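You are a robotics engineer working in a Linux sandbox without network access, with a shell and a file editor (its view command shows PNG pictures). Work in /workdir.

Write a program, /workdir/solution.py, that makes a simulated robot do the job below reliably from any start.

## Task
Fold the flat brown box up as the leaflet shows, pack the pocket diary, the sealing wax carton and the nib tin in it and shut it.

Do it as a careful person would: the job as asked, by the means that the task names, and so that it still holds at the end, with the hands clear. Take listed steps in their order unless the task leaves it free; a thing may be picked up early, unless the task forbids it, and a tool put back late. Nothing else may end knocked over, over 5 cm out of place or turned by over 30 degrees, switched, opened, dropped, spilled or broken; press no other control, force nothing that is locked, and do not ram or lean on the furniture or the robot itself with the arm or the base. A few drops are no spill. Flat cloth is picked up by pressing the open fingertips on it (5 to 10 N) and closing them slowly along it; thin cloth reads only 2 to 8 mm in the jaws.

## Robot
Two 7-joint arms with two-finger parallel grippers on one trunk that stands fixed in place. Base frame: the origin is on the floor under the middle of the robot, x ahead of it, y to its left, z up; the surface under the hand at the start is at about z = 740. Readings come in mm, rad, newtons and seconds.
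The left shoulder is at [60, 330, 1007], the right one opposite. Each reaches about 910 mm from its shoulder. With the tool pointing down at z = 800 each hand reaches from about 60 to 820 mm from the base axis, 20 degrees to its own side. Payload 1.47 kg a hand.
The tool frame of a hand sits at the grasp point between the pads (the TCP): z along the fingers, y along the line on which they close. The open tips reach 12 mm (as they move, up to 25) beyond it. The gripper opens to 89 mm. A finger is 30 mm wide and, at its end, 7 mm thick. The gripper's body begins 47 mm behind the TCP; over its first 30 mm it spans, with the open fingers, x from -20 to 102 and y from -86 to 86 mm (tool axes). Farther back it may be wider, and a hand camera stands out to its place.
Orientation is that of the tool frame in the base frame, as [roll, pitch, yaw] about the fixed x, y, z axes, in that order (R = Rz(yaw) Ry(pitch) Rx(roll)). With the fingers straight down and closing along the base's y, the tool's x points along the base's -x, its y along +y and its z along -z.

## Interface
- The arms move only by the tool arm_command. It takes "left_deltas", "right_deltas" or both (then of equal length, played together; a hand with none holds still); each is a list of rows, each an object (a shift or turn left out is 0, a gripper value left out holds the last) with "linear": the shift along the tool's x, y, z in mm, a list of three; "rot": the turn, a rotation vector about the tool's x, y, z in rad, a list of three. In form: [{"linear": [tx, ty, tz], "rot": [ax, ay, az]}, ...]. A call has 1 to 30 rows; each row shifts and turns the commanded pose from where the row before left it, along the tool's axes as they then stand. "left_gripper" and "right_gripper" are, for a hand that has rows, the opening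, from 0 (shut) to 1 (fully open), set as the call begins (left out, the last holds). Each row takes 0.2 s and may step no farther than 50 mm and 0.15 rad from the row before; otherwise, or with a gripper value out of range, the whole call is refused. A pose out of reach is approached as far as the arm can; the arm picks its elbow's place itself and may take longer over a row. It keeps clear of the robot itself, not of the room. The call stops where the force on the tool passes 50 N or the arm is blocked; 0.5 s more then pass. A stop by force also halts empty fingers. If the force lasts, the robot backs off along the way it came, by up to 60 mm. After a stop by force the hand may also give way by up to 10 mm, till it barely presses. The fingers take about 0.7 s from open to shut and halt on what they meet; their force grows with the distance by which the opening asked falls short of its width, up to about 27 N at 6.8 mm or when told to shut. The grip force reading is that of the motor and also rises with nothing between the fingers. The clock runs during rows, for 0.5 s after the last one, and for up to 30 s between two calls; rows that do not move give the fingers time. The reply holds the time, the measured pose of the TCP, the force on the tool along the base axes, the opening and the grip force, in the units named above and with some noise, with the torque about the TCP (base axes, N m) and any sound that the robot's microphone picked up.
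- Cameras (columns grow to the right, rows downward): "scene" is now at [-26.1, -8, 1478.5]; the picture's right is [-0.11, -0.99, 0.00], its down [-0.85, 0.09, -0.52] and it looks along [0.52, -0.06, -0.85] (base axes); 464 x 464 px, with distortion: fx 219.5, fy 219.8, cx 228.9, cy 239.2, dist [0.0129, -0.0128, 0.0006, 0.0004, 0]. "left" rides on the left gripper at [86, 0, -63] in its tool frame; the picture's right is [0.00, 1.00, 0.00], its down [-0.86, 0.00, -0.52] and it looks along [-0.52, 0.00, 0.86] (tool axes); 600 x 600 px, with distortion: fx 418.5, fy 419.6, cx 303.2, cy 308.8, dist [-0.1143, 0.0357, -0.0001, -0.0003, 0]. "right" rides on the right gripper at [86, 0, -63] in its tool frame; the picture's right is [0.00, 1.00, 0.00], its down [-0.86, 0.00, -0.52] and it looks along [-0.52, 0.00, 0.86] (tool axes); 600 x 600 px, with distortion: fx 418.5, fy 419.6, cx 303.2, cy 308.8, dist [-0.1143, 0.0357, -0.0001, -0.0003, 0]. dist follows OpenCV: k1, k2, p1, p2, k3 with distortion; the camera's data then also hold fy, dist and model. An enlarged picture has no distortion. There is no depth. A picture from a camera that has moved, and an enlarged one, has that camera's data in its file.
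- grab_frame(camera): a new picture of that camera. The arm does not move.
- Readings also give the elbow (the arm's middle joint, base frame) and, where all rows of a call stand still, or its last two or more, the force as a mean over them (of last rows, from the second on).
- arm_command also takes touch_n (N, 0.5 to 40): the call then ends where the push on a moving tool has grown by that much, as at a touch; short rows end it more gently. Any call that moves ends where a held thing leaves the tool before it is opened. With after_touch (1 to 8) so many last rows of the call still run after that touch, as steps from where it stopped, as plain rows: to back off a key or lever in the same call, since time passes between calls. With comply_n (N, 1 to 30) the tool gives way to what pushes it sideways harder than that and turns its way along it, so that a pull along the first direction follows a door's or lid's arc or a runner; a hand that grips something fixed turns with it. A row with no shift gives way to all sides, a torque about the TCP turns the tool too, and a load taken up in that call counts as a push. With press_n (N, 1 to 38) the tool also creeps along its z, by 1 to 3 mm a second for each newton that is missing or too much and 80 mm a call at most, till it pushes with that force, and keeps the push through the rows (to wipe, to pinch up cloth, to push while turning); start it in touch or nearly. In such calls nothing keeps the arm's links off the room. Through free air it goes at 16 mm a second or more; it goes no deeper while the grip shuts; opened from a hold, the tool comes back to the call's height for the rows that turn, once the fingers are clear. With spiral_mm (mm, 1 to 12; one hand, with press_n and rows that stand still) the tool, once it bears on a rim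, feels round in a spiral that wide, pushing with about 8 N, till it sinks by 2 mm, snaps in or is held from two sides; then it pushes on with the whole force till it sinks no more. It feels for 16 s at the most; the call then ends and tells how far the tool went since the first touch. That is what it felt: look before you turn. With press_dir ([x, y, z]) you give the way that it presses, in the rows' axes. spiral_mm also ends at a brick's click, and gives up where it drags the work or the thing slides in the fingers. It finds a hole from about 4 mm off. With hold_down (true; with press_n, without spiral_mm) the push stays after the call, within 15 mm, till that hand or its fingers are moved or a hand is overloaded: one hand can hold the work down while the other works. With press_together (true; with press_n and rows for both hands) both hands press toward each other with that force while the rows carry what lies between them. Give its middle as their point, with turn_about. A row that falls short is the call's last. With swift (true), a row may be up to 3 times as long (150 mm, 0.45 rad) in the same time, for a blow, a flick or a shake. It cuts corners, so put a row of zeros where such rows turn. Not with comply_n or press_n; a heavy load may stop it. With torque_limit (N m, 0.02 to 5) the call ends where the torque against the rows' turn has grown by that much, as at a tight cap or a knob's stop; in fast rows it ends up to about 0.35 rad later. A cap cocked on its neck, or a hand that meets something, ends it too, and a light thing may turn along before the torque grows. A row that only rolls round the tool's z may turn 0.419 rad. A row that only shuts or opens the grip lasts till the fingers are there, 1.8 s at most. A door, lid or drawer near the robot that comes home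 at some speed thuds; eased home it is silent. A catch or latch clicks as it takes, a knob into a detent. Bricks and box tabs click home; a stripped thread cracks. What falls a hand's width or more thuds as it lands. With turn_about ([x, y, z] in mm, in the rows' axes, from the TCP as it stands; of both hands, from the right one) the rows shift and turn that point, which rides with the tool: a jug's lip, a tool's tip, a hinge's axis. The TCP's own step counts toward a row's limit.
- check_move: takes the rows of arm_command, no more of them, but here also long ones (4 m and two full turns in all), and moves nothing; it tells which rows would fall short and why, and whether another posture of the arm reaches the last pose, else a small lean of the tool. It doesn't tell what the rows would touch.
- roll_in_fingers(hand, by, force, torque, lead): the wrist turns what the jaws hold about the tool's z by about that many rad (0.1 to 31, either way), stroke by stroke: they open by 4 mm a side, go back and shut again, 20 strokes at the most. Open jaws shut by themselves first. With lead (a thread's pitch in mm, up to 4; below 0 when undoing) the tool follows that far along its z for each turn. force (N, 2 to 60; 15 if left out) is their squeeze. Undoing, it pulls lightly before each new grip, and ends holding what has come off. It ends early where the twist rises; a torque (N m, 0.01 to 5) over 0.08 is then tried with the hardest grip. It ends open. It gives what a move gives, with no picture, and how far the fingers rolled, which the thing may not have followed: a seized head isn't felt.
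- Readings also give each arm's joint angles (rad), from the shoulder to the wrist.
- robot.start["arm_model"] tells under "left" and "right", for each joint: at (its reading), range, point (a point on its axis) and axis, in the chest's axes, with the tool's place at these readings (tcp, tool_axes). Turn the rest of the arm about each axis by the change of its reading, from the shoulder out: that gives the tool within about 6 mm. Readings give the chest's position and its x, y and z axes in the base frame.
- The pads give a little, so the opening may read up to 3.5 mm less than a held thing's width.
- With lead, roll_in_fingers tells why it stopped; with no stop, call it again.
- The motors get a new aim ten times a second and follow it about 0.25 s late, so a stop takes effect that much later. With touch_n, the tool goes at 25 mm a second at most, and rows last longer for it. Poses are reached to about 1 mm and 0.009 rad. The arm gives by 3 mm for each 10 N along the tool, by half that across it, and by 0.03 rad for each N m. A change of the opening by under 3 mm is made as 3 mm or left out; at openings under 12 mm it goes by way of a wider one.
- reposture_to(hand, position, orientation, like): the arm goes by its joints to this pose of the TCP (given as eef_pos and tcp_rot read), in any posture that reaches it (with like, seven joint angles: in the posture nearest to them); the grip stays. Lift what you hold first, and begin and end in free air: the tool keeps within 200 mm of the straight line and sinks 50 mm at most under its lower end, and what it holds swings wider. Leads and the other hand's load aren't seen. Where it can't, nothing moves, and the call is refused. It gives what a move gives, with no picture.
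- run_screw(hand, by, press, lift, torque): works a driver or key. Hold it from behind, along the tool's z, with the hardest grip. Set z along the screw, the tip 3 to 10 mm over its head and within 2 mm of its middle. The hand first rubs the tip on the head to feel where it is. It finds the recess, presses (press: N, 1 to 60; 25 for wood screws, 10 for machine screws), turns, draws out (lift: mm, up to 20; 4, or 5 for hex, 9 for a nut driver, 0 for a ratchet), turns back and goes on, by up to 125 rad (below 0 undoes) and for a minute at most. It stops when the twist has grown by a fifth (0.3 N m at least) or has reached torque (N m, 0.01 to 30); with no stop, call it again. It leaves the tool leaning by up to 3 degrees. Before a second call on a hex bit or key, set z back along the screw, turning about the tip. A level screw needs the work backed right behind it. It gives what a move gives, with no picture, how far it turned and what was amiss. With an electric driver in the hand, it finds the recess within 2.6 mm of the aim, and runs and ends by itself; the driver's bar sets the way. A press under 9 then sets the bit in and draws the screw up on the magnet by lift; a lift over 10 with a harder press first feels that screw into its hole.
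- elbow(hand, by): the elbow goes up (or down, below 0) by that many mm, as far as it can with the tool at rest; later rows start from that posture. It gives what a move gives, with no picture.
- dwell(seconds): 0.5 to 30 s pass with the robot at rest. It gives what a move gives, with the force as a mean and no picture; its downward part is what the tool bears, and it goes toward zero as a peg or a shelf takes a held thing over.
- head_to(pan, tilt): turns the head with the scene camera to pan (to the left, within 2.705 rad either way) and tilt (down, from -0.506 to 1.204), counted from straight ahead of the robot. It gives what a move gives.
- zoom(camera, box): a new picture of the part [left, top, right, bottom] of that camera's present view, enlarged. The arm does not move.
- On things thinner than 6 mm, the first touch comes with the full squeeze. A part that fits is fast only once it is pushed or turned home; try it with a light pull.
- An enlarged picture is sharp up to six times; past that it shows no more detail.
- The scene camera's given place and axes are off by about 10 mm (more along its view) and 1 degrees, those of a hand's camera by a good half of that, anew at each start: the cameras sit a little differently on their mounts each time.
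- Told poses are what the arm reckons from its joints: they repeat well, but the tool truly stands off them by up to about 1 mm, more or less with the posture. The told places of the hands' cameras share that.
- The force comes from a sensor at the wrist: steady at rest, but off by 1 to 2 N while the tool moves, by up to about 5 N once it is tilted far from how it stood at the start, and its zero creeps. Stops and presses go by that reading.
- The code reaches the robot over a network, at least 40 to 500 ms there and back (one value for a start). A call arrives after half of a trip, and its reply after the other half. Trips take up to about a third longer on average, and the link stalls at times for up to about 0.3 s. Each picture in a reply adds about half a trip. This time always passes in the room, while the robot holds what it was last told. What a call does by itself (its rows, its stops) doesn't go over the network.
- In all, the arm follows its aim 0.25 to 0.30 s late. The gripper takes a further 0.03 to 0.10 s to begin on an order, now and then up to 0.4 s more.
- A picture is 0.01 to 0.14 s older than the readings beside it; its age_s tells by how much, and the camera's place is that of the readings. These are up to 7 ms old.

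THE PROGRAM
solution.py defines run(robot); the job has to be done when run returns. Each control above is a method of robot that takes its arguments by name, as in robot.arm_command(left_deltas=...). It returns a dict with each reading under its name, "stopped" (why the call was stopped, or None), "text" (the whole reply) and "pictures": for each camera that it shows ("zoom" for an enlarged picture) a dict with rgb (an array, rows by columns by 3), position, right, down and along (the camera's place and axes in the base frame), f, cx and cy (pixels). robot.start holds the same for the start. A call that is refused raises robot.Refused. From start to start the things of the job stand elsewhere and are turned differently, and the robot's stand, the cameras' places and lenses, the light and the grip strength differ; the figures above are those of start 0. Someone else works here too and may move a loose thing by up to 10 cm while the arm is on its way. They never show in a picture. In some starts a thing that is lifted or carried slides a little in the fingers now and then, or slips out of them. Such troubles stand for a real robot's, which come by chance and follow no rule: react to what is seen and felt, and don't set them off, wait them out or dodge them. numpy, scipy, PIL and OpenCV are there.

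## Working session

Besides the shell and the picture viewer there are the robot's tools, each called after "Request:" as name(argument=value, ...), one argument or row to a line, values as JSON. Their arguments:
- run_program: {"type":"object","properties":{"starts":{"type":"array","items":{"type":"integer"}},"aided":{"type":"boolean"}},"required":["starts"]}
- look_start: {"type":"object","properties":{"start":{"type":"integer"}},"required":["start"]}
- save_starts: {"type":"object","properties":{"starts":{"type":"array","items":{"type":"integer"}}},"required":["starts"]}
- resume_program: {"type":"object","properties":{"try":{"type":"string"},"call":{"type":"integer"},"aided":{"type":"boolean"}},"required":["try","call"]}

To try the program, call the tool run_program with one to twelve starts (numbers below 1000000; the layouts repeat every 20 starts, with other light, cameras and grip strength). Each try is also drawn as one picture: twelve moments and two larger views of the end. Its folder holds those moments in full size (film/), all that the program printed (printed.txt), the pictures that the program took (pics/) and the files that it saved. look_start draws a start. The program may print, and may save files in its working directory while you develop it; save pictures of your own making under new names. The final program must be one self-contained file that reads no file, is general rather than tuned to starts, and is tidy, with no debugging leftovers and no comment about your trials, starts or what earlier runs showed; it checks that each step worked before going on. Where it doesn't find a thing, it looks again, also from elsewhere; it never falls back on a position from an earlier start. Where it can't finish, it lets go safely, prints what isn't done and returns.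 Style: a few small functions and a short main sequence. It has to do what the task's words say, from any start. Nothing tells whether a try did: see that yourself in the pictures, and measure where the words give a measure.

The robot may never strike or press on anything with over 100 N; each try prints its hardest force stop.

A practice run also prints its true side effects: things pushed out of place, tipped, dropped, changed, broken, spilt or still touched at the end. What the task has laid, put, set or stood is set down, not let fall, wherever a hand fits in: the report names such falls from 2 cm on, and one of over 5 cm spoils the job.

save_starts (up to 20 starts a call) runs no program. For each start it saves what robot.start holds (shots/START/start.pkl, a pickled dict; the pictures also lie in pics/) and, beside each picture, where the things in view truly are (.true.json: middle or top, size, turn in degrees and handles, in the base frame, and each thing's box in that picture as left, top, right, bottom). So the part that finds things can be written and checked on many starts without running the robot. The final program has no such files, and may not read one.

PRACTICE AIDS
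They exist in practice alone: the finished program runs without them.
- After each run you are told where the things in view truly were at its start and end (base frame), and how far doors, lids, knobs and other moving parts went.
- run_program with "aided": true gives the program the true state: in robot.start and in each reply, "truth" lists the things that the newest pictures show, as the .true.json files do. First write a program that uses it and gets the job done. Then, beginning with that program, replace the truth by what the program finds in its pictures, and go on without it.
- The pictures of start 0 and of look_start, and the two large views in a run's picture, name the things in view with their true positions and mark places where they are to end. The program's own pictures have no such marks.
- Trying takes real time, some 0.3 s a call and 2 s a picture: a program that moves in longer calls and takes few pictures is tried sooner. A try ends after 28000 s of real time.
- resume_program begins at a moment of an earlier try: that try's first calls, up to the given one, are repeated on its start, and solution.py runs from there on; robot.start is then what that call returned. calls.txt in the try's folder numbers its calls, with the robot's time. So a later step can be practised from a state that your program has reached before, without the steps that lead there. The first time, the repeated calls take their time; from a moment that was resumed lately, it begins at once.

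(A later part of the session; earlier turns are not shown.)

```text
truly, at the start (base frame, mm): flat brown box middle [427.0, -91.0, 741.0], turned 172.0 degrees; pocket diary middle [363.0, 265.0, 752.0], turned 140.0 degrees; flat brown box inside top [426.0, -93.0, 743.0], turned 172.0 degrees; sealing wax carton middle [411.0, 323.0, 752.0], turned 140.0 degrees; nib tin middle [455.0, 376.0, 752.0], turned 140.0 degrees; flat brown box front wall middle [443.0, 26.0, 741.0], turned to -0.0 degrees (shut 90.0, open 0.0); flat brown box left side middle [539.0, -107.0, 741.0], turned to 0.0 degrees (shut 90.0, open 0.0); flat brown box wall top middle [447.0, 50.0, 741.0], turned to 0.0 degrees (shut 90.0, open 0.0); flat brown box left front ear middle [556.0, 12.0, 741.0], turned to -0.0 degrees (shut 90.0, open 0.0); flat brown box inner wall middle [451.0, 75.0, 741.0], turned to 0.0 degrees (shut 90.0, open 0.0); flat brown box right side middle [315.0, -75.0, 741.0], turned to 0.0 degrees (shut 90.0, open 0.0); flat brown box right front ear middle [332.0, 44.0, 741.0], turned to -0.0 degrees (shut 90.0, open 0.0); flat brown box back wall middle [410.0, -208.0, 741.0], turned to -0.0 degrees (shut 90.0, open 0.0); order tray middle [409.0, 320.0, 745.0], turned 140.0 degrees; flat brown box left back ear middle [521.0, -224.0, 741.0], turned to 0.0 degrees (shut 90.0, open 0.0); flat brown box right back ear middle [298.0, -191.0, 741.0], turned to 0.0 degrees (shut 90.0, open 0.0)
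truly, at the end (base frame, mm): flat brown box middle [415.0, -150.0, 741.0], turned 180.0 degrees; flat brown box inside top [415.0, -152.0, 743.0], turned 180.0 degrees; flat brown box left back ear middle [482.0, -244.0, 763.0], turned to 89.3 degrees (shut 90.0, open 0.0); flat brown box left lid wing middle [501.0, -155.0, 767.0], turned to 92.6 degrees (shut 90.0, open 0.0); flat brown box wall top middle [416.0, -56.0, 785.0], turned to 90.1 degrees (shut 90.0, open 0.0); flat brown box left side middle [507.0, -150.0, 763.0], turned to 89.7 degrees (shut 90.0, open 0.0); flat brown box lid middle [415.0, -157.0, 784.0], turned to 93.3 degrees (shut 90.0, open 0.0); flat brown box back wall middle [415.0, -248.0, 763.0], turned to 87.1 degrees (shut 90.0, open 0.0); flat brown box front wall middle [416.0, -53.0, 763.0], turned to 89.3 degrees (shut 90.0, open 0.0); leaflet middle [761.0, -129.0, 873.0], turned -78.0 degrees; flat brown box lid flap middle [416.0, -65.0, 766.0], turned to 86.2 degrees (shut 90.0, open 0.0); flat brown box inner wall middle [416.0, -60.0, 763.0], turned to 89.0 degrees (shut 90.0, open 0.0); flat brown box right lid wing middle [329.0, -154.0, 767.0], turned to 93.3 degrees (shut 90.0, open 0.0); flat brown box right side middle [324.0, -149.0, 763.0], turned to 89.7 degrees (shut 90.0, open 0.0); order tray middle [409.0, 320.0, 745.0], turned 140.0 degrees; orange club t-shirt middle [703.0, -567.0, 774.0], its own corners (two of the hem, then the upper outer ends) [[703.0, -498.0, 742.0], [702.0, -554.0, 741.0], [609.0, -595.0, 741.0], [785.0, -508.0, 745.0]], the middle of its top edge [697.0, -658.0, 742.0], 21% lying open
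truly, parts that move: flat brown box front wall turns from 90 (shut) to 0 (open) degrees: -0 at the start, -0 to 91.4 on the way, 89.3 at the end; flat brown box left side turns from 90 (shut) to 0 (open) degrees: 0 at the start, 0 to 140.6 on the way, 89.7 at the end; flat brown box wall top turns from 90 (shut) to 0 (open) degrees: 0 at the start, 0 to 97.6 on the way, 90.1 at the end; flat brown box left front ear turns from 90 (shut) to 0 (open) degrees: -0 at the start, -13.1 to 154.8 on the way, 89.5 at the end; flat brown box inner wall turns from 90 (shut) to 0 (open) degrees: 0 at the start, 0 to 109.8 on the way, 89 at the end; flat brown box right side turns from 90 (shut) to 0 (open) degrees: 0 at the start, 0 to 139.2 on the way, 89.7 at the end; flat brown box right front ear turns from 90 (shut) to 0 (open) degrees: -0 at the start, -10.2 to 161.3 on the way, 89.5 at the end; flat brown box back wall turns from 90 (shut) to 0 (open) degrees: -0 at the start, -2.2 to 90.6 on the way, 87.1 at the end
The box is folded, packed and shut.

start 88: the program ran to its end; ended at 947 s after 545 calls; force stops 0; side effects: none; picture: runs/053_start88/film.png
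truly, at the start (base frame, mm): flat brown box middle [434.0, -201.0, 741.0], turned 176.0 degrees; pocket diary middle [439.0, 224.0, 752.0], turned -106.0 degrees; flat brown box inside top [434.0, -202.0, 743.0], turned 176.0 degrees; sealing wax carton middle [367.0, 245.0, 752.0], turned -106.0 degrees; nib tin middle [301.0, 263.0, 752.0], turned -106.0 degrees; flat brown box front wall middle [442.0, -83.0, 741.0], turned to -0.0 degrees (shut 90.0, open 0.0); flat brown box wall top middle [443.0, -58.0, 741.0], turned to 0.0 degrees (shut 90.0, open 0.0); flat brown box inner wall middle [445.0, -33.0, 741.0], turned to 0.0 degrees (shut 90.0, open 0.0); flat brown box left front ear middle [554.0, -88.0, 741.0], turned to -0.0 degrees (shut 90.0, open 0.0); flat brown box right front ear middle [329.0, -73.0, 741.0], turned to -0.0 degrees (shut 90.0, open 0.0); flat brown box left side middle [547.0, -208.0, 741.0], turned to 0.0 degrees (shut 90.0, open 0.0); flat brown box right side middle [321.0, -193.0, 741.0], turned to 0.0 degrees (shut 90.0, open 0.0); flat brown box back wall middle [426.0, -319.0, 741.0], turned to -0.0 degrees (shut 90.0, open 0.0); order tray middle [370.0, 244.0, 745.0], turned -106.0 degrees; flat brown box left back ear middle [539.0, -325.0, 741.0], turned to 0.0 degrees (shut 90.0, open 0.0); flat brown box right back ear middle [313.0, -311.0, 741.0], turned to 0.0 degrees (shut 90.0, open 0.0)
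truly, at the end (base frame, mm): flat brown box middle [433.0, -152.0, 741.0], turned 180.0 degrees; flat brown box inside top [433.0, -154.0, 743.0], turned 180.0 degrees; leaflet middle [749.0, -250.0, 873.0], turned -88.0 degrees; flat brown box left back ear middle [500.0, -246.0, 763.0], turned to 89.3 degrees (shut 90.0, open 0.0); flat brown box left lid wing middle [519.0, -157.0, 768.0], turned to 93.5 degrees (shut 90.0, open 0.0); flat brown box wall top middle [433.0, -59.0, 785.0], turned to 90.2 degrees (shut 90.0, open 0.0); flat brown box left side middle [524.0, -153.0, 763.0], turned to 89.8 degrees (shut 90.0, open 0.0); flat brown box lid middle [433.0, -160.0, 785.0], turned to 92.9 degrees (shut 90.0, open 0.0); flat brown box back wall middle [432.0, -250.0, 763.0], turned to 87.1 degrees (shut 90.0, open 0.0); flat brown box front wall middle [433.0, -56.0, 763.0], turned to 89.3 degrees (shut 90.0, open 0.0); flat brown box lid flap middle [433.0, -67.0, 767.0], turned to 86.5 degrees (shut 90.0, open 0.0); flat brown box inner wall middle [433.0, -63.0, 763.0], turned to 88.9 degrees (shut 90.0, open 0.0); flat brown box right lid wing middle [347.0, -156.0, 768.0], turned to 93.4 degrees (shut 90.0, open 0.0); flat brown box right side middle [341.0, -152.0, 763.0], turned to 89.7 degrees (shut 90.0, open 0.0); order tray middle [379.0, 243.0, 745.0], turned -106.0 degrees; green cloth middle [673.0, 300.0, 761.0], its own corners [[708.0, 216.0, 763.0], [581.0, 256.0, 743.0], [641.0, 276.0, 783.0], [766.0, 287.0, 741.0]], 30% lying open
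truly, parts that move: flat brown box front wall turns from 90 (shut) to 0 (open) degrees: -0 at the start, -0 to 91.4 on the way, 89.3 at the end; flat brown box wall top turns from 90 (shut) to 0 (open) degrees: 0 at the start, 0 to 98 on the way, 90.2 at the end; flat brown box inner wall turns from 90 (shut) to 0 (open) degrees: 0 at the start, 0 to 108.8 on the way, 88.9 at the end; flat brown box left front ear turns from 90 (shut) to 0 (open) degrees: -0 at the start, -13.2 to 159.6 on the way, 89.5 at the end; flat brown box right front ear turns from 90 (shut) to 0 (open) degrees: -0 at the start, -10.9 to 157.6 on the way, 89.5 at the end; flat brown box left side turns from 90 (shut) to 0 (open) degrees: 0 at the start, 0 to 140.7 on the way, 89.8 at the end; flat brown box right side turns from 90 (shut) to 0 (open) degrees: 0 at the start, 0 to 139.6 on the way, 89.7 at the end; flat brown box back wall turns from 90 (shut) to 0 (open) degrees: -0 at the start, -2.3 to 90.6 on the way, 87.1 at the end
Letting go and looking again: what was held has slipped out of the fingers
The box is folded, packed and shut.

start 93: the program ran to its end; ended at 854 s after 525 calls; force stops 0; side effects: none; picture: runs/053_start93/film.png
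truly, at the start (base frame, mm): flat brown box middle [429.0, -217.0, 741.0], turned 166.0 degrees; pocket diary middle [480.0, 200.0, 752.0], turned -41.0 degrees; flat brown box inside top [429.0, -219.0, 743.0], turned 166.0 degrees; sealing wax carton middle [430.0, 144.0, 752.0], turned -41.0 degrees; nib tin middle [385.0, 91.0, 752.0], turned -41.0 degrees; order tray middle [432.0, 146.0, 745.0], turned -41.0 degrees; flat brown box front wall middle [458.0, -103.0, 741.0], turned to -0.0 degrees (shut 90.0, open 0.0); flat brown box right side middle [319.0, -190.0, 741.0], turned to 0.0 degrees (shut 90.0, open 0.0); flat brown box wall top middle [464.0, -79.0, 741.0], turned to 0.0 degrees (shut 90.0, open 0.0); flat brown box left side middle [539.0, -245.0, 741.0], turned to 0.0 degrees (shut 90.0, open 0.0); flat brown box right front ear middle [349.0, -73.0, 741.0], turned to -0.0 degrees (shut 90.0, open 0.0); flat brown box inner wall middle [470.0, -55.0, 741.0], turned to 0.0 degrees (shut 90.0, open 0.0); flat brown box back wall middle [400.0, -332.0, 741.0], turned to -0.0 degrees (shut 90.0, open 0.0); flat brown box left front ear middle [568.0, -128.0, 741.0], turned to -0.0 degrees (shut 90.0, open 0.0); flat brown box right back ear middle [291.0, -304.0, 741.0], turned to 0.0 degrees (shut 90.0, open 0.0); flat brown box left back ear middle [510.0, -359.0, 741.0], turned to 0.0 degrees (shut 90.0, open 0.0)
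truly, at the end (base frame, mm): flat brown box middle [459.0, -200.0, 741.0], turned 180.0 degrees; flat brown box inside top [459.0, -202.0, 743.0], turned 180.0 degrees; flat brown box left lid wing middle [545.0, -205.0, 767.0], turned to 91.0 degrees (shut 90.0, open 0.0); leaflet middle [744.0, -234.0, 873.0], turned -99.0 degrees; flat brown box lid middle [459.0, -207.0, 784.0], turned to 93.2 degrees (shut 90.0, open 0.0); flat brown box left side middle [550.0, -201.0, 763.0], turned to 89.7 degrees (shut 90.0, open 0.0); flat brown box back wall middle [458.0, -298.0, 763.0], turned to 87.1 degrees (shut 90.0, open 0.0); flat brown box wall top middle [460.0, -106.0, 784.0], turned to 91.6 degrees (shut 90.0, open 0.0); order tray middle [432.0, 146.0, 745.0], turned -41.0 degrees; flat brown box front wall middle [460.0, -103.0, 763.0], turned to 89.3 degrees (shut 90.0, open 0.0); flat brown box lid flap middle [459.0, -115.0, 766.0], turned to 86.2 degrees (shut 90.0, open 0.0); flat brown box inner wall middle [460.0, -110.0, 763.0], turned to 87.5 degrees (shut 90.0, open 0.0); green cloth middle [673.0, 200.0, 761.0], its own corners [[708.0, 116.0, 763.0], [581.0, 156.0, 743.0], [641.0, 176.0, 783.0], [766.0, 187.0, 741.0]], 30% lying open; flat brown box right lid wing middle [373.0, -204.0, 767.0], turned to 92.8 degrees (shut 90.0, open 0.0); flat brown box right side middle [367.0, -199.0, 763.0], turned to 89.8 degrees (shut 90.0, open 0.0)
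truly, parts that move: flat brown box front wall turns from 90 (shut) to 0 (open) degrees: -0 at the start, -0 to 91.5 on the way, 89.3 at the end; flat brown box right side turns from 90 (shut) to 0 (open) degrees: 0 at the start, 0 to 139.7 on the way, 89.8 at the end; flat brown box wall top turns from 90 (shut) to 0 (open) degrees: 0 at the start, 0 to 97.9 on the way, 91.6 at the end; flat brown box left side turns from 90 (shut) to 0 (open) degrees: 0 at the start, 0 to 138.8 on the way, 89.7 at the end; flat brown box right front ear turns from 90 (shut) to 0 (open) degrees: -0 at the start, -11.2 to 158.7 on the way, 89.5 at the end; flat brown box inner wall turns from 90 (shut) to 0 (open) degrees: 0 at the start, 0 to 109.3 on the way, 87.5 at the end; flat brown box back wall turns from 90 (shut) to 0 (open) degrees: -0 at the start, -2.4 to 90.6 on the way, 87.1 at the end; flat brown box left front ear turns from 90 (shut) to 0 (open) degrees: -0 at the start, -9.2 to 158.5 on the way, 89.5 at the end
The box is folded, packed and shut.

start 94: the program ran to its end; ended at 939 s after 581 calls; force stops 0; side effects: none; picture: runs/053_start94/film.png
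truly, at the start (base frame, mm): flat brown box middle [449.0, -158.0, 742.0], turned 149.0 degrees; pocket diary middle [268.0, 315.0, 752.0], turned 90.0 degrees; flat brown box inside top [448.0, -159.0, 743.0], turned 149.0 degrees; sealing wax carton middle [343.0, 315.0, 752.0], turned 90.0 degrees; nib tin middle [412.0, 315.0, 752.0], turned 90.0 degrees; flat brown box front wall middle [510.0, -56.0, 742.0], turned to -0.0 degrees (shut 90.0, open 0.0); flat brown box wall top middle [522.0, -35.0, 742.0], turned to 0.0 degrees (shut 90.0, open 0.0); flat brown box right front ear middle [413.0, 4.0, 742.0], turned to -0.0 degrees (shut 90.0, open 0.0); flat brown box inner wall middle [535.0, -13.0, 741.0], turned to 0.0 degrees (shut 90.0, open 0.0); flat brown box right side middle [352.0, -100.0, 742.0], turned to -0.0 degrees (shut 90.0, open 0.0); flat brown box left front ear middle [608.0, -112.0, 742.0], turned to -0.0 degrees (shut 90.0, open 0.0); flat brown box left side middle [546.0, -215.0, 742.0], turned to -0.0 degrees (shut 90.0, open 0.0); leaflet middle [724.0, -78.0, 873.0], turned -87.0 degrees; flat brown box back wall middle [389.0, -259.0, 742.0], turned to 0.0 degrees (shut 90.0, open 0.0); flat brown box right back ear middle [292.0, -201.0, 741.0], turned to 0.0 degrees (shut 90.0, open 0.0); order tray middle [340.0, 315.0, 745.0], turned 90.0 degrees
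truly, at the end (base frame, mm): flat brown box middle [417.0, -153.0, 741.0], turned -179.0 degrees; flat brown box inside top [417.0, -155.0, 743.0], turned -179.0 degrees; flat brown box left back ear middle [486.0, -246.0, 763.0], turned to 89.3 degrees (shut 90.0, open 0.0); flat brown box left lid wing middle [503.0, -156.0, 767.0], turned to 92.8 degrees (shut 90.0, open 0.0); flat brown box wall top middle [416.0, -60.0, 785.0], turned to 89.6 degrees (shut 90.0, open 0.0); flat brown box left side middle [509.0, -152.0, 763.0], turned to 89.8 degrees (shut 90.0, open 0.0); leaflet middle [724.0, -77.0, 873.0], turned -87.0 degrees; flat brown box lid middle [417.0, -160.0, 784.0], turned to 93.5 degrees (shut 90.0, open 0.0); flat brown box back wall middle [419.0, -251.0, 763.0], turned to 87.1 degrees (shut 90.0, open 0.0); flat brown box front wall middle [415.0, -57.0, 763.0], turned to 89.3 degrees (shut 90.0, open 0.0); flat brown box inner wall middle [416.0, -64.0, 763.0], turned to 89.5 degrees (shut 90.0, open 0.0); flat brown box lid flap middle [416.0, -68.0, 765.0], turned to 86.0 degrees (shut 90.0, open 0.0); flat brown box right lid wing middle [331.0, -159.0, 767.0], turned to 92.5 degrees (shut 90.0, open 0.0); flat brown box right side middle [326.0, -155.0, 763.0], turned to 89.9 degrees (shut 90.0, open 0.0); green cloth middle [673.0, 350.0, 761.0], its own corners [[708.0, 266.0, 763.0], [581.0, 306.0, 743.0], [641.0, 326.0, 783.0], [766.0, 337.0, 741.0]], 30% lying open; order tray middle [341.0, 315.0, 745.0], turned 90.0 degrees
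truly, parts that move: flat brown box front wall turns from 90 (shut) to 0 (open) degrees: -0 at the start, -0 to 91.5 on the way, 89.3 at the end; flat brown box wall top turns from 90 (shut) to 0 (open) degrees: 0 at the start, 0 to 97.3 on the way, 89.6 at the end; flat brown box right front ear turns from 90 (shut) to 0 (open) degrees: -0 at the start, -8 to 157 on the way, 89.5 at the end; flat brown box inner wall turns from 90 (shut) to 0 (open) degrees: 0 at the start, 0 to 108.5 on the way, 89.5 at the end; flat brown box right side turns from 90 (shut) to 0 (open) degrees: -0 at the start, -0 to 138.2 on the way, 89.9 at the end; flat brown box left front ear turns from 90 (shut) to 0 (open) degrees: -0 at the start, -20.6 to 159.3 on the way, 89.5 at the end; flat brown box left side turns from 90 (shut) to 0 (open) degrees: -0 at the start, -0 to 143.3 on the way, 89.8 at the end; flat brown box back wall turns from 90 (shut) to 0 (open) degrees: 0 at the start, -2.3 to 90.6 on the way, 87.1 at the end
Letting go and looking again: what was held has slipped out of the fingers
The box is folded, packed and shut.
```

```bash
cd /workdir && grep -n "STEP\|HOME\|LOOK\|PRINT" runs/053_start78/log.txt | cut -c1-220; sed -n '/STEP 11/,$p' runs/053_start78/log.txt | head -60 | cut -c1-260
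```

```text
7:HOME [ 510. -170.    0.]
8:STEP 0 survey() c9
19:LOOK c24 t43 [ 517.2 -172.5    3.3] err[0.2 1.5 0.3] |
31:LOOK c45 t74 [ 519.  -173.1    3.2] err[2.  0.9 0.2] |
32:STEP 1 crease_side(-1,) c45
51:LOOK c71 t122 [ 518.4 -173.5    3.1] err[1.4 1.5 0.1] Sn=15 |
52:STEP 2 crease_side(1,) c71
71:LOOK c97 t170 [ 518.7 -173.7    3.7] err[ 1.7  1.3 -0.3] Sf=16/16 |
72:STEP 3 fold_side(-1,) c97
88:LOOK c120 t231 [ 521.  -174.     4.7] err[ 2.   1.  -0.3] Sn=84/83 | Sf:17
89:STEP 4 fold_side(1,) c120
104:LOOK c142 t290 [ 520.6 -174.2    4.6] err[1.6 1.8 0.6] Sf=82/83 | Sn:83
105:STEP 5 fold_ears(1,) c142
127:LOOK c172 t345 [ 521.7 -174.5    4.7] err[1.7 1.5 0.7] Efn=80/86 Eff=81/90 | Sn:81 Sf:79
128:STEP 6 fold_ears(-1,) c172
148:LOOK c200 t397 [ 522.7 -175.4    4.7] err[ 1.7  1.6 -0.3] Ebn=86/85 Ebf=91/91 | Sn:81 Sf:79 Efn:86 Eff:90
149:STEP 7 crease_front() c200
168:LOOK c228 t444 [ 523.3 -178.6    5.1] err[1.3 1.4 0.1] F=19/18 | Sn:81 Sf:83 Efn:85 Eff:89 Ebn:85 Ebf:91
169:STEP 8 roll_front() c228
175:LOOK c240 t456 [ 525.  -179.2    5.4] err[2.  1.8 0.4] Sf=91/90 | F:18 Sn:81 Efn:85 Eff:89 Ebn:85 Ebf:91
208:LOOK c279 t531 [ 525.  -179.2    5.2] err[2.  1.8 0.2] F=88/89 T=86/89 I=93/90 Sn=90/89 Sf=90/90 Efn=90/90 Eff=90/90 | Ebn:85 Ebf:91
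209:STEP 9 crease_back() c279
230:LOOK c309 t587 [ 524.9 -178.7    5.6] err[1.9 2.3 0.6] B=18/20 | F:89 T:89 I:90 Sn:91 Sf:90 Eff:90 Ebn:85 Ebf:90
231:STEP 10 raise_back() c309
249:LOOK c334 t640 [ 525.8 -178.4    5.8] err[ 1.8  1.6 -0.2] B=35/37 L=2/-0 | F:89 T:89 Sf:90 Eff:90 Ebn:86 Ebf:90
250:STEP 11 crease_lid() c334
258:PRINT Letting go and looking again: an arm does not get where it should
264:LOOK c353 t671 [ 527.6 -177.7    5.9] err[ 1.6  2.3 -0.1] Fl=1/-0 Wn=2/1 Wf=37/1 | F:89 T:89 B:36 Sf:90 Eff:90 Ebn:86 Ebf:90
290:LOOK c387 t740 [ 529.8 -177.3    6. ] err[ 1.8  1.7 -0. ] Fl=56/60 Wn=42/42 Wf=2/1 | F:89 T:89 B:34 Sf:90 Eff:90 Ebn:85 Ebf:90
298:PRINT Letting go and looking again: an arm does not get where it should
305:LOOK c407 t772 [ 530.9 -175.9    6.3] err[1.9 2.1 0.3] Fl=56/60 Wn=42/42 Wf=2/1 | F:89 T:89 B:34 Sf:90 Eff:90 Ebn:85 Ebf:90
313:PRINT Letting go and looking again: an arm does not get where it should
319:LOOK c426 t803 [ 533.1 -175.3    6.3] err[2.1 1.7 0.3] Fl=56/60 Wn=42/42 Wf=2/1 | F:89 T:89 B:34 Sf:90 Eff:90 Ebn:85 Ebf:90
322:PRINT Stopped: 4 attempts failed. Not done: crease the lid's wings and flap; fold the lid's wings in; pack the pocket diary; pack the sealing wax carton; pack the nib tin; shut the lid.
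STEP 11 crease_lid() c334
  face_lid:717 L[-91.4  -0.2  93.4]F[ 0.4 -1.9 -0.2]w40.0
  check c338 t646 [ 525.8 -178.4    5.8] err[ 1.8  1.6 -0.2]
  take_side:623 L[-91.9  -0.1  23. ]F[ 0.2 -1.9 -0.1]w40.0
  take_side:624 L[-91.4  -0.2  23.3]F[-0.1 -1.9  0.1]w2.9
  check c343 t652 [ 525.8 -178.4    5.8] err[-0.2  1.6 -0.2]
  face_lid:719 R[  -0.1 -334.1  168.1]F[-0.6  0.2 -0.6]w70.0
  crease_lid:752 R[  65.4 -335.3  168.5]F[-0.3  0.2 -0.3]w60.0
PRINT Letting go and looking again: an arm does not get where it should
  let_go:190 L[-91.3  -0.   23.3]F[ 0.2 -1.9 -0.2]w18.8
  let_go:195 L[-91.4  42.6 142.1]F[ 0.1 -1.8 -0.1]w18.8
  let_go:195 R[  66.1 -335.   168.6]F[-0.7 -0.1 -0.3]w60.0
  park:199 R[  66.1 -334.9  168.7]F[-0.6  0.2 -0.3]w60.0 L[-91.5  42.4 141.9]F[ 0.3 -1.8 -0.2]w18.8
  park:201 R[ 24.8 -83.8 290.1]F[-0.4 -0.3 -0.3]w0.0 L[ 38.8 236.1 279.7]F[0.3 0.1 0. ]w0.0
LOOK c353 t671 [ 527.6 -177.7    5.9] err[ 1.6  2.3 -0.1] Fl=1/-0 Wn=2/1 Wf=37/1 | F:89 T:89 B:36 Sf:90 Eff:90 Ebn:86 Ebf:90
  face_lid:717 L[-92.2  -1.   93.8]F[-0.5 -1.8 -0.2]w40.0
  check c357 t678 [ 527.6 -177.7    5.9] err[ 1.6  2.3 -0.1]
  take_side:623 L[-91.4  -0.3  23.1]F[ 0.3 -1.7  0. ]w40.0
  take_side:624 L[-91.6  -0.2  23.3]F[ 0.4 -1.4  0.1]w2.9
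  check c362 t684 [ 527.6 -177.7    5.9] err[ 0.6  1.3 -0.1]
  face_lid:719 R[   0.9 -337.2  163.4]F[-0.4  0.1 -1. ]w70.0
  crease_lid:752 R[-104.9 -337.9  164.6]F[-0.1  0.  -0.2]w60.0
  twist:738 R[-106.1 -255.3  109.7]F[-0.3 -0.1 -0.4]w60.0
  twist:739 R[-106.1 -255.2  109.7]F[-0.2 -0.2 -0.1]w2.9
  twist:740 R[ -90.9 -245.1  124.8]F[-0.5  0.3  0. ]w3.1
  twist:742 R[-101.  -248.6  120.1]F[-0.1  0.2 -1. ]w2.9
  twist:743 R[-100.9 -248.6  120. ]F[-0.  -0.3 -0.7]w28.1
  crease_lid:754 R[-101.3 -330.5  175.1]F[-0.3  0.2 -0.2]w28.1
  crease_lid:757 R[   0.6 -337.3  165. ]F[-0.6  0.4 -0.7]w60.0
  twist:738 R[   0.4 -291.2  132.4]F[ 0.2  0.4 -0.4]w60.0
  twist:739 R[   0.  -291.2  131.9]F[-0.1  0.4 -0.5]w3.1
  twist:740 R[   0.6 -279.2  132. ]F[-1.3  2.1 -1.7]w2.9
  twist:742 R[   0.8 -284.9  134.4]F[-0.4 -0.5 -0.2]w3.1
  twist:743 R[   0.8 -284.5  135.2]F[-0.6 -0.3 -0.3]w28.1
  crease_lid:759 R[   0.8 -280.2  197.3]F[ 0.1  0.4 -0.8]w28.1
  crease_lid:760 R[   0.1 -311.6  289.4]F[-0.2 -0.1 -0.6]w28.1
  leave_side:629 L[-91.3  -0.6  23.4]F[ 0.4 -1.8 -0.3]w44.9
  leave_side:630 L[-91.7   0.3  93.9]F[-0.  -2.  -0.3]w44.9
  park:199 R[   0.3 -310.7  289.4]F[-0.3  0.3 -0.3]w28.1 L[-91.3   0.6 140. ]F[ 0.4 -1.9 -0.2]w44.9
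  park:201 R[ 23.5 -85.6 289.6]F[-0.3  0.2 -0.1]w0.0 L[ 37.2 234.8 280.4]F[ 0.3 -0.  -0.2]w0.0
LOOK c387 t740 [ 529.8 -177.3    6. ] err[ 1.8  1.7 -0. ] Fl=56/60 Wn=42/42 Wf=2/1 | F:89 T:89 B:34 Sf:90 Eff:90 Ebn:85 Ebf:90
  face_lid:717 L[-92.7  -0.1  93.1]F[-0.3 -2.1  0.2]w40.0
  check c391 t747 [ 529.8 -177.3    6. ] err[ 1.8  1.7 -0. ]
  take_side:623 L[-92.4  -0.3  22.8]F[ 0.4 -2.2 -0.1]w40.0
  take_side:624 L[-92.1   0.   22.7]F[ 0.3 -2.  -0.2]w2.9
  check c396 t752 [ 529.8 -177.3    6. ] err[ 0.8  1.7 -0. ]
  face_lid:719 R[  -0.1 -342.5  156.7]F[-0.9  0.4 -0.4]w70.0
  crease_lid:752 R[  48.2 -341.8  156.8]F[-0.6  0.1 -0.2]w60.0
PRINT Letting go and looking again: an arm does not get where it should
  let_go:190 L[-92.2   0.8  22.8]F[ 0.3 -1.7 -0.3]w18.8
  let_go:195 L[-92.   43.2 141.3]F[ 0.4 -2.  -0.3]w18.8
  let_go:195 R[  47.6 -343.   157.8]F[-0.3  0.3 -0.4]w60.0
  park:199 R[  47.7 -343.   158. ]F[-0.5  0.2 -0.3]w60.0 L[-92.2  43.2 140.8]F[ 0.3 -1.7 -0.3]w18.8
  park:201 R[ 21.6 -85.7 289.7]F[-0.3 -0.4 -0.6]w0.0 L[ 34.4 235.1 279.8]F[ 0.8 -0.4  0. ]w0.0
  repose right [-1.066, 0.349, 1.419, 1.672, -0.353, 1.426, 0.4] -> [-1.093, 0.511, 1.562, 1.66, -0.517, 1.491, 0.517] None
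LOOK c407 t772 [ 530.9 -175.9    6.3] err[1.9 2.1 0.3] Fl=56/60 Wn=42/42 Wf=2/1 | F:89 T:89 B:34 Sf:90 Eff:90 Ebn:85 Ebf:90
  face_lid:717 L[-91.1  -0.3  92.4]F[ 0.6 -1.7 -0.3]w40.0
  check c411 t779 [ 530.9 -175.9    6.3] err[1.9 2.1 0.3]
  take_side:623 L[-91.1   0.4  22.4]F[ 0.2 -1.7 -0.1]w40.0
  take_side:624 L[-91.4   0.3  22.6]F[-0.  -1.9  0. ]w2.9
```

```bash
cd /workdir && cat reach.py kin.py; grep -h HOME runs/053_*/log.txt; for s in 73 88 94; do echo == $s; grep -B6 -A14 "PRINT Letting" runs/053_start$s/log.txt | cut -c1-230; done
```

```text
import sys,numpy as np,collections
src=''.join(open(f).read() for f in ['p1_head.py','p2_arms.py','p3_eyes.py','p4_steps.py','p5_main.py'])
exec(compile(src,'solution.py','exec'))
from mock import Mock
np.set_printoptions(precision=0,suppress=True,linewidth=200)
SH={'left':np.array([60,330,1007.]),'right':np.array([60,-330,1007.])}
def metrics(h,p):
    z=attitude(*p[3:])[:,2]; A=p[:3]-(247+24.4)*z; d=SH[h]-A; ax=d@z; rho=np.linalg.norm(d-ax*z)
    return np.hypot(rho-76,ax), np.hypot(*d[:2])
def trace(home):
    m=Mock(); arms=Arms(m); box=Box(m); box.state[:3]=home; box.home=np.array(home,float)
    box.check_unmoved=lambda:None; box.look=lambda *a:None
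    out=[]; old=Arms.play
    def play(self,paths,widths,step=40,**o):
        f=sys._getframe(1)
        while f.f_code.co_name in('move','grip','grasp','play','touch','pin','lift','hover','hold_down','take_side','leave_side','twist'): f=f.f_back
        for h,path in paths.items():
            for p in self.divide(self.aim[h],path,step): out.append((f.f_code.co_name,f.f_lineno,h,p,*metrics(h,p)))
        return old(self,paths,widths,step,**o)
    Arms.play=play
    arms.park()
    for _,step,a,folds in PLAN:
        if step.__name__ not in('survey','pack'): step(arms,box,*a); arms.park()
        for k,(u,_) in folds.items(): box.state[3+list(PANELS).index(k)]=u
    Arms.play=old
    return out
for home in eval(sys.argv[1]):
    o=trace(home); far={}; near={}
    for n,l,h,p,D,r in o:
        k=f'{n}:{l}{h[0]}'
        if n!='park':
            if D>far.get(k,0): far[k]=D
            if r<near.get(k,999): near[k]=r
    print(home,'\n  far ',*[f'{k}={v:.0f}' for k,v in sorted(far.items(),key=lambda x:-x[1])[:9]],'\n  near',*[f'{k}={v:.0f}' for k,v in sorted(near.items(),key=lambda x:x[1])[:7]])
import pickle,numpy as np
from scipy.spatial.transform import Rotation as Rot
from scipy.optimize import least_squares
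from base import attitude
np.set_printoptions(precision=2,suppress=True,linewidth=200)
S=pickle.load(open('/workdir/shots/0/start.pkl','rb'))
M=S['arm_model']
def fk(h,q):
    m=M[h]; R=np.eye(3); t=np.array([0,0,1007.]); P=[]
    for a,p,d in zip(m['axis'],m['point'],np.array(q)-m['at']):
        p=np.array(p); P.append(R@p+t); Q=Rot.from_rotvec(np.array(a)/np.linalg.norm(a)*d).as_matrix()
        t=t+R@(p-Q@p); R=R@Q
    return R@m['tcp']+t,R@np.array(m['tool_axes']).T,np.array(P)
def swivel(h,q):
    P=fk(h,q)[2]; s,e,w=P[0],P[3],P[4]; u=(w-s)/np.linalg.norm(w-s)
    up=np.array([0,0,1])-u*u[2]; up/=np.linalg.norm(up); out=np.cross(u,up)*(1 if h=='right' else -1)
    return np.degrees(np.arctan2((e-s)@out,(e-s)@up))
def ik(h,pose,sw,q0=None):
    R=attitude(*pose[3:]); p=np.array(pose[:3])-R[:,2]*24.4
    d=p[:2]-[60,330 if h=='left' else -330]; az=np.arctan2(d[1],d[0])
    if q0 is None: q0=[-az,0.3,0.1,1.5,0,1.2,np.radians(pose[3]-360)-az] if h=='left' else [az,0.3,0.1,1.5,0,1.2,az-np.radians(pose[3])]
    def f(q):
        a,B,_=fk(h,q); return np.r_[a-p,200*Rot.from_matrix(B@R.T).as_rotvec(),swivel(h,q)-sw]
    r=least_squares(f,q0); return r.x,np.abs(r.fun).max()
if __name__=='__main__':
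    for h in M: print(h,swivel(h,M[h]['at']),fk(h,M[h]['at'])[1].round(2).tolist())
    print(swivel('right',[0.935,0.476,-0.757,2.178,0.525,0.763,-1.634]),fk('right',[0.935,0.476,-0.757,2.178,0.525,0.763,-1.634])[2][[3,4,6]])
    print(swivel('left',[1.676,0.592,-0.459,1.869,0.286,0.721,-0.621]),fk('left',[1.676,0.592,-0.459,1.869,0.286,0.721,-0.621])[2][[3,4,6]])
    for sw in (0,20,40,60):
        for h,p in (('right',[450,-330,950,90,0,0]),('right',[510,-240,745,90,0,0]),('left',[400,100,950,270,0,0]),('left',[300,-190,745,270,0,0])):
            q,e=ik(h,p,sw); print(sw,h,p[:3],q,round(e,1),fk(h,q)[2][3].round())
HOME [ 460. -150.    0.]
HOME [ 520. -150.    0.]
HOME [ 420. -215.    0.]
HOME [ 420. -150.    0.]
HOME [ 455. -150.    0.]
HOME [ 510. -170.    0.]
HOME [ 420. -150.    0.]
HOME [ 510. -150.    0.]
HOME [ 420. -150.    0.]
HOME [ 420. -150.    0.]
HOME [ 465. -195.    0.]
HOME [ 420. -150.    0.]
== 73
  spot c466 sealing wax carton [470.2  14.4 953.2] None 
  pick_up:903 L[-34.5 307.2  68.2]F[0.2 0.6 0.5]w54.0
  pick_up:904 L[-34.8 307.3   8.8]F[0.3 0.4 0. ]w54.0
  off c469 nib tin 4.0 true -2.0 (54, 56, 36, np.float64(171.11620421757976))
  pick_up:908 L[-34.9 307.4   8.9]F[0.4 0.4 0.1]w36.1
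  carry:914 L[ -1.1 178.7  37.1]F[0.9 0.7 0.1]w0.0 stopped in row 8 (left hand): the held thing left the tool; the commanded pose is now the measured one
PRINT Letting go and looking again: what was held has slipped out of the fingers
  let_go:190 L[ -1.6 178.5  37.2]F[0.3 0.3 0.1]w16.0
  let_go:195 L[ -1.1 178.7 167.3]F[0.4 0.6 0.2]w16.0
  park:199 R[ 136.  -203.6  290. ]F[-0.8 -0.7 -0.4]w0.0 L[ -1.5 178.4 167. ]F[0.3 0.3 0.1]w16.0
  park:201 R[137.  -43.1 290.1]F[-0.8 -0.8 -0.1]w0.0 L[117.8 274.8 280.3]F[0.7 0.1 0.5]w0.0
LOOK c478 t911 [ 423.4 -216.1    0.4] err[0.4 0.9 0.4] | T:90 B:28 Fl:60 Wf:93 Sf:90 Eff:90 Ebf:91
  pack:936 R[ 135.  -205.9  289.7]F[-0.7 -0.8  0. ]w0.0
  spot c480 nib tin [ -24.5   -7.7 1480.1] [413.9 -14.7 167.9] err[ 1.9  1.3 -3.1] z753
  close_in:860 L[ 21.8 195.5 124.1]F[0.4 1.3 0. ]w88.8
  spot c482 nib tin [527.1 -39.4 951.7] [410.2 -15.8 170.5] err[-1.8  0.2 -0.5] z753
  spot c482 pocket diary [527.1 -39.4 951.7] None 
  spot c482 sealing wax carton [527.1 -39.4 951.7] [ 398.  -151.     7.1] err[ 1.  12.   6.1] z751
  pick_up:903 L[-11.3 200.4  69.2]F[-0.  -0.2  0.7]w53.5
  pick_up:904 L[-10.9 201.5   8.4]F[0.3 0.3 0.3]w53.5
  off c485 nib tin 7.0 true 1.8 (54, 56, 36, np.float64(63.36554485743153))
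== 88
  spot c472 sealing wax carton [298.9 146.7 952.1] None 
  pick_up:903 L[-104.4  408.9   68.4]F[-0.6  0.1  0.4]w54.0
  pick_up:904 L[-103.4  408.8    8.4]F[ 0.1  0.7 -0.2]w54.0
  off c475 nib tin 3.0 true -3.5 (54, 56, 36, np.float64(285.54367851286605))
  pick_up:908 L[-103.5  408.7    8.6]F[-0.2  1.1 -0.1]w36.0
  carry:914 L[-62.  296.2  32.6]F[-0.   0.6  0.1]w0.0 stopped in row 10 (left hand): the held thing left the tool; the commanded pose is now the measured one
PRINT Letting go and looking again: what was held has slipped out of the fingers
  let_go:190 L[-61.9 296.   32.7]F[-0.1  0.3 -0.3]w15.9
  let_go:195 L[-61.7 296.3 163.1]F[-0.4  0.6  0.1]w15.9
  park:199 R[ 127.1 -262.9  290.5]F[0.4 0.4 0.8]w0.0 L[-61.8 296.3 162.7]F[-0.2  0.6  0.1]w15.9
  park:201 R[ 126.8 -103.5  290.8]F[0.2 0.2 1.1]w0.0 L[107.2 215.7 280.2]F[ 0.1  0.  -0.6]w0.0
LOOK c484 t848 [ 432.5 -156.1   -0. ] err[ 0.5 -1.1 -0. ] | F:89 T:90 I:89 B:28 Fl:60 Wf:94 Sf:90 Eff:90 Ebf:88
  pack:936 R[ 127.5 -263.   290.8]F[0.1 0.6 1.1]w0.0
  spot c486 nib tin [ -24.5   -7.8 1480.2] [365. 163.  90.] err[ 4.  2. -3.] z757
  close_in:860 L[-66.7 289.8 124.2]F[-0.2  0.7 -0.1]w88.8
  spot c488 nib tin [364.5  47.7 952.1] [358.  164.8  92.4] err[-3.   3.8 -0.6] z757
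  spot c488 pocket diary [364.5  47.7 952.1] None 
  spot c488 sealing wax carton [364.5  47.7 952.1] None 
  pick_up:903 L[-73.5 321.6  67.8]F[-0.1  0.2 -0.1]w54.0
  pick_up:904 L[-73.3 321.    7.8]F[-0.2  0.3 -0.3]w54.0
  off c491 nib tin 8.0 true 4.0 (54, 56, 36, np.float64(205.42591153332097))
== 94
  hold_down:533 R[  12.8 -110.9   10.8]F[-5.2 -3.4 19.4]w0.0
  check c303 t485 [ 418.4 -158.2    1.1] err[ 0.4 -0.2  0.1]
  take_side:623 L[-90.4  20.4  26. ]F[-0.9 -0.2 -0.4]w40.0
  take_side:624 L[-91.5  20.6  26.6]F[-1.5 -0.4 -0.4]w3.1
  check c308 t490 [ 418.4 -158.2    1.1] err[-0.6 -0.2  0.1]
  crease_back:701 L[-90.4  -4.4  78.7]F[-0.7 -0.2 -0.3]w0.0 stopped in row 9 (left hand): the held thing left the tool; the commanded pose is now the measured one
PRINT Letting go and looking again: what was held has slipped out of the fingers
  let_go:190 L[-90.8  -4.2  78.7]F[-0.4  0.  -0.3]w16.0
  let_go:195 L[-90.5  29.1 202.1]F[-0.4 -0.2 -0.6]w16.0
  let_go:195 R[  12.2 -156.1  118.9]F[-0.3 -1.4  0.9]w0.0
  park:199 R[  11.8 -155.7  139.5]F[-0.2 -1.4  1. ]w0.0 L[-90.4  29.1 201.6]F[-0.4 -0.2 -0.2]w16.0
  park:201 R[ 138.8 -106.   288.8]F[0.5 0.3 0.8]w0.0 L[125.8 215.7 279.7]F[-0.2 -0.3 -0.2]w0.0
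  repose right [-1.1, 0.391, 1.477, 1.681, -0.396, 1.431, 0.426] -> [-1.103, 0.51, 1.567, 1.669, -0.513, 1.482, 0.511] None
  repose left [-0.319, 0.435, 1.075, 1.487, -0.384, 1.449, 0.768] -> [-0.422, 0.56, 1.29, 1.475, -0.539, 1.506, 0.862] None
LOOK c319 t509 [ 419.  -158.6    0.8] err[ 0.   0.4 -0.2] B=0/-0 | F:89 T:89 I:90 Sf:90 Efn:90 Eff:90 Ebn:86 Ebf:89
  crease_back:698 L[-92.3  20.2  96.4]F[-0.8 -0.2 -0.6]w40.0 R[  12.  -109.6   82.5]F[-0.4 -1.3  1.1]w0.0
  check c323 t515 [ 419.  -158.6    0.8] err[ 0.   0.4 -0.2]
  hold_down:533 R[  12.  -109.1   25.1]F[-0.3 -1.   1.2]w0.0
  hold_down:533 R[  12.1 -108.9   11.5]F[-0.1 -1.2  1.5]w0.0
  hold_down:533 R[  12.2 -108.7   11. ]F[-5.1 -3.1 19.4]w0.0
  check c329 t522 [ 419.  -158.6    0.8] err[ 0.  -0.6 -0.2]
```

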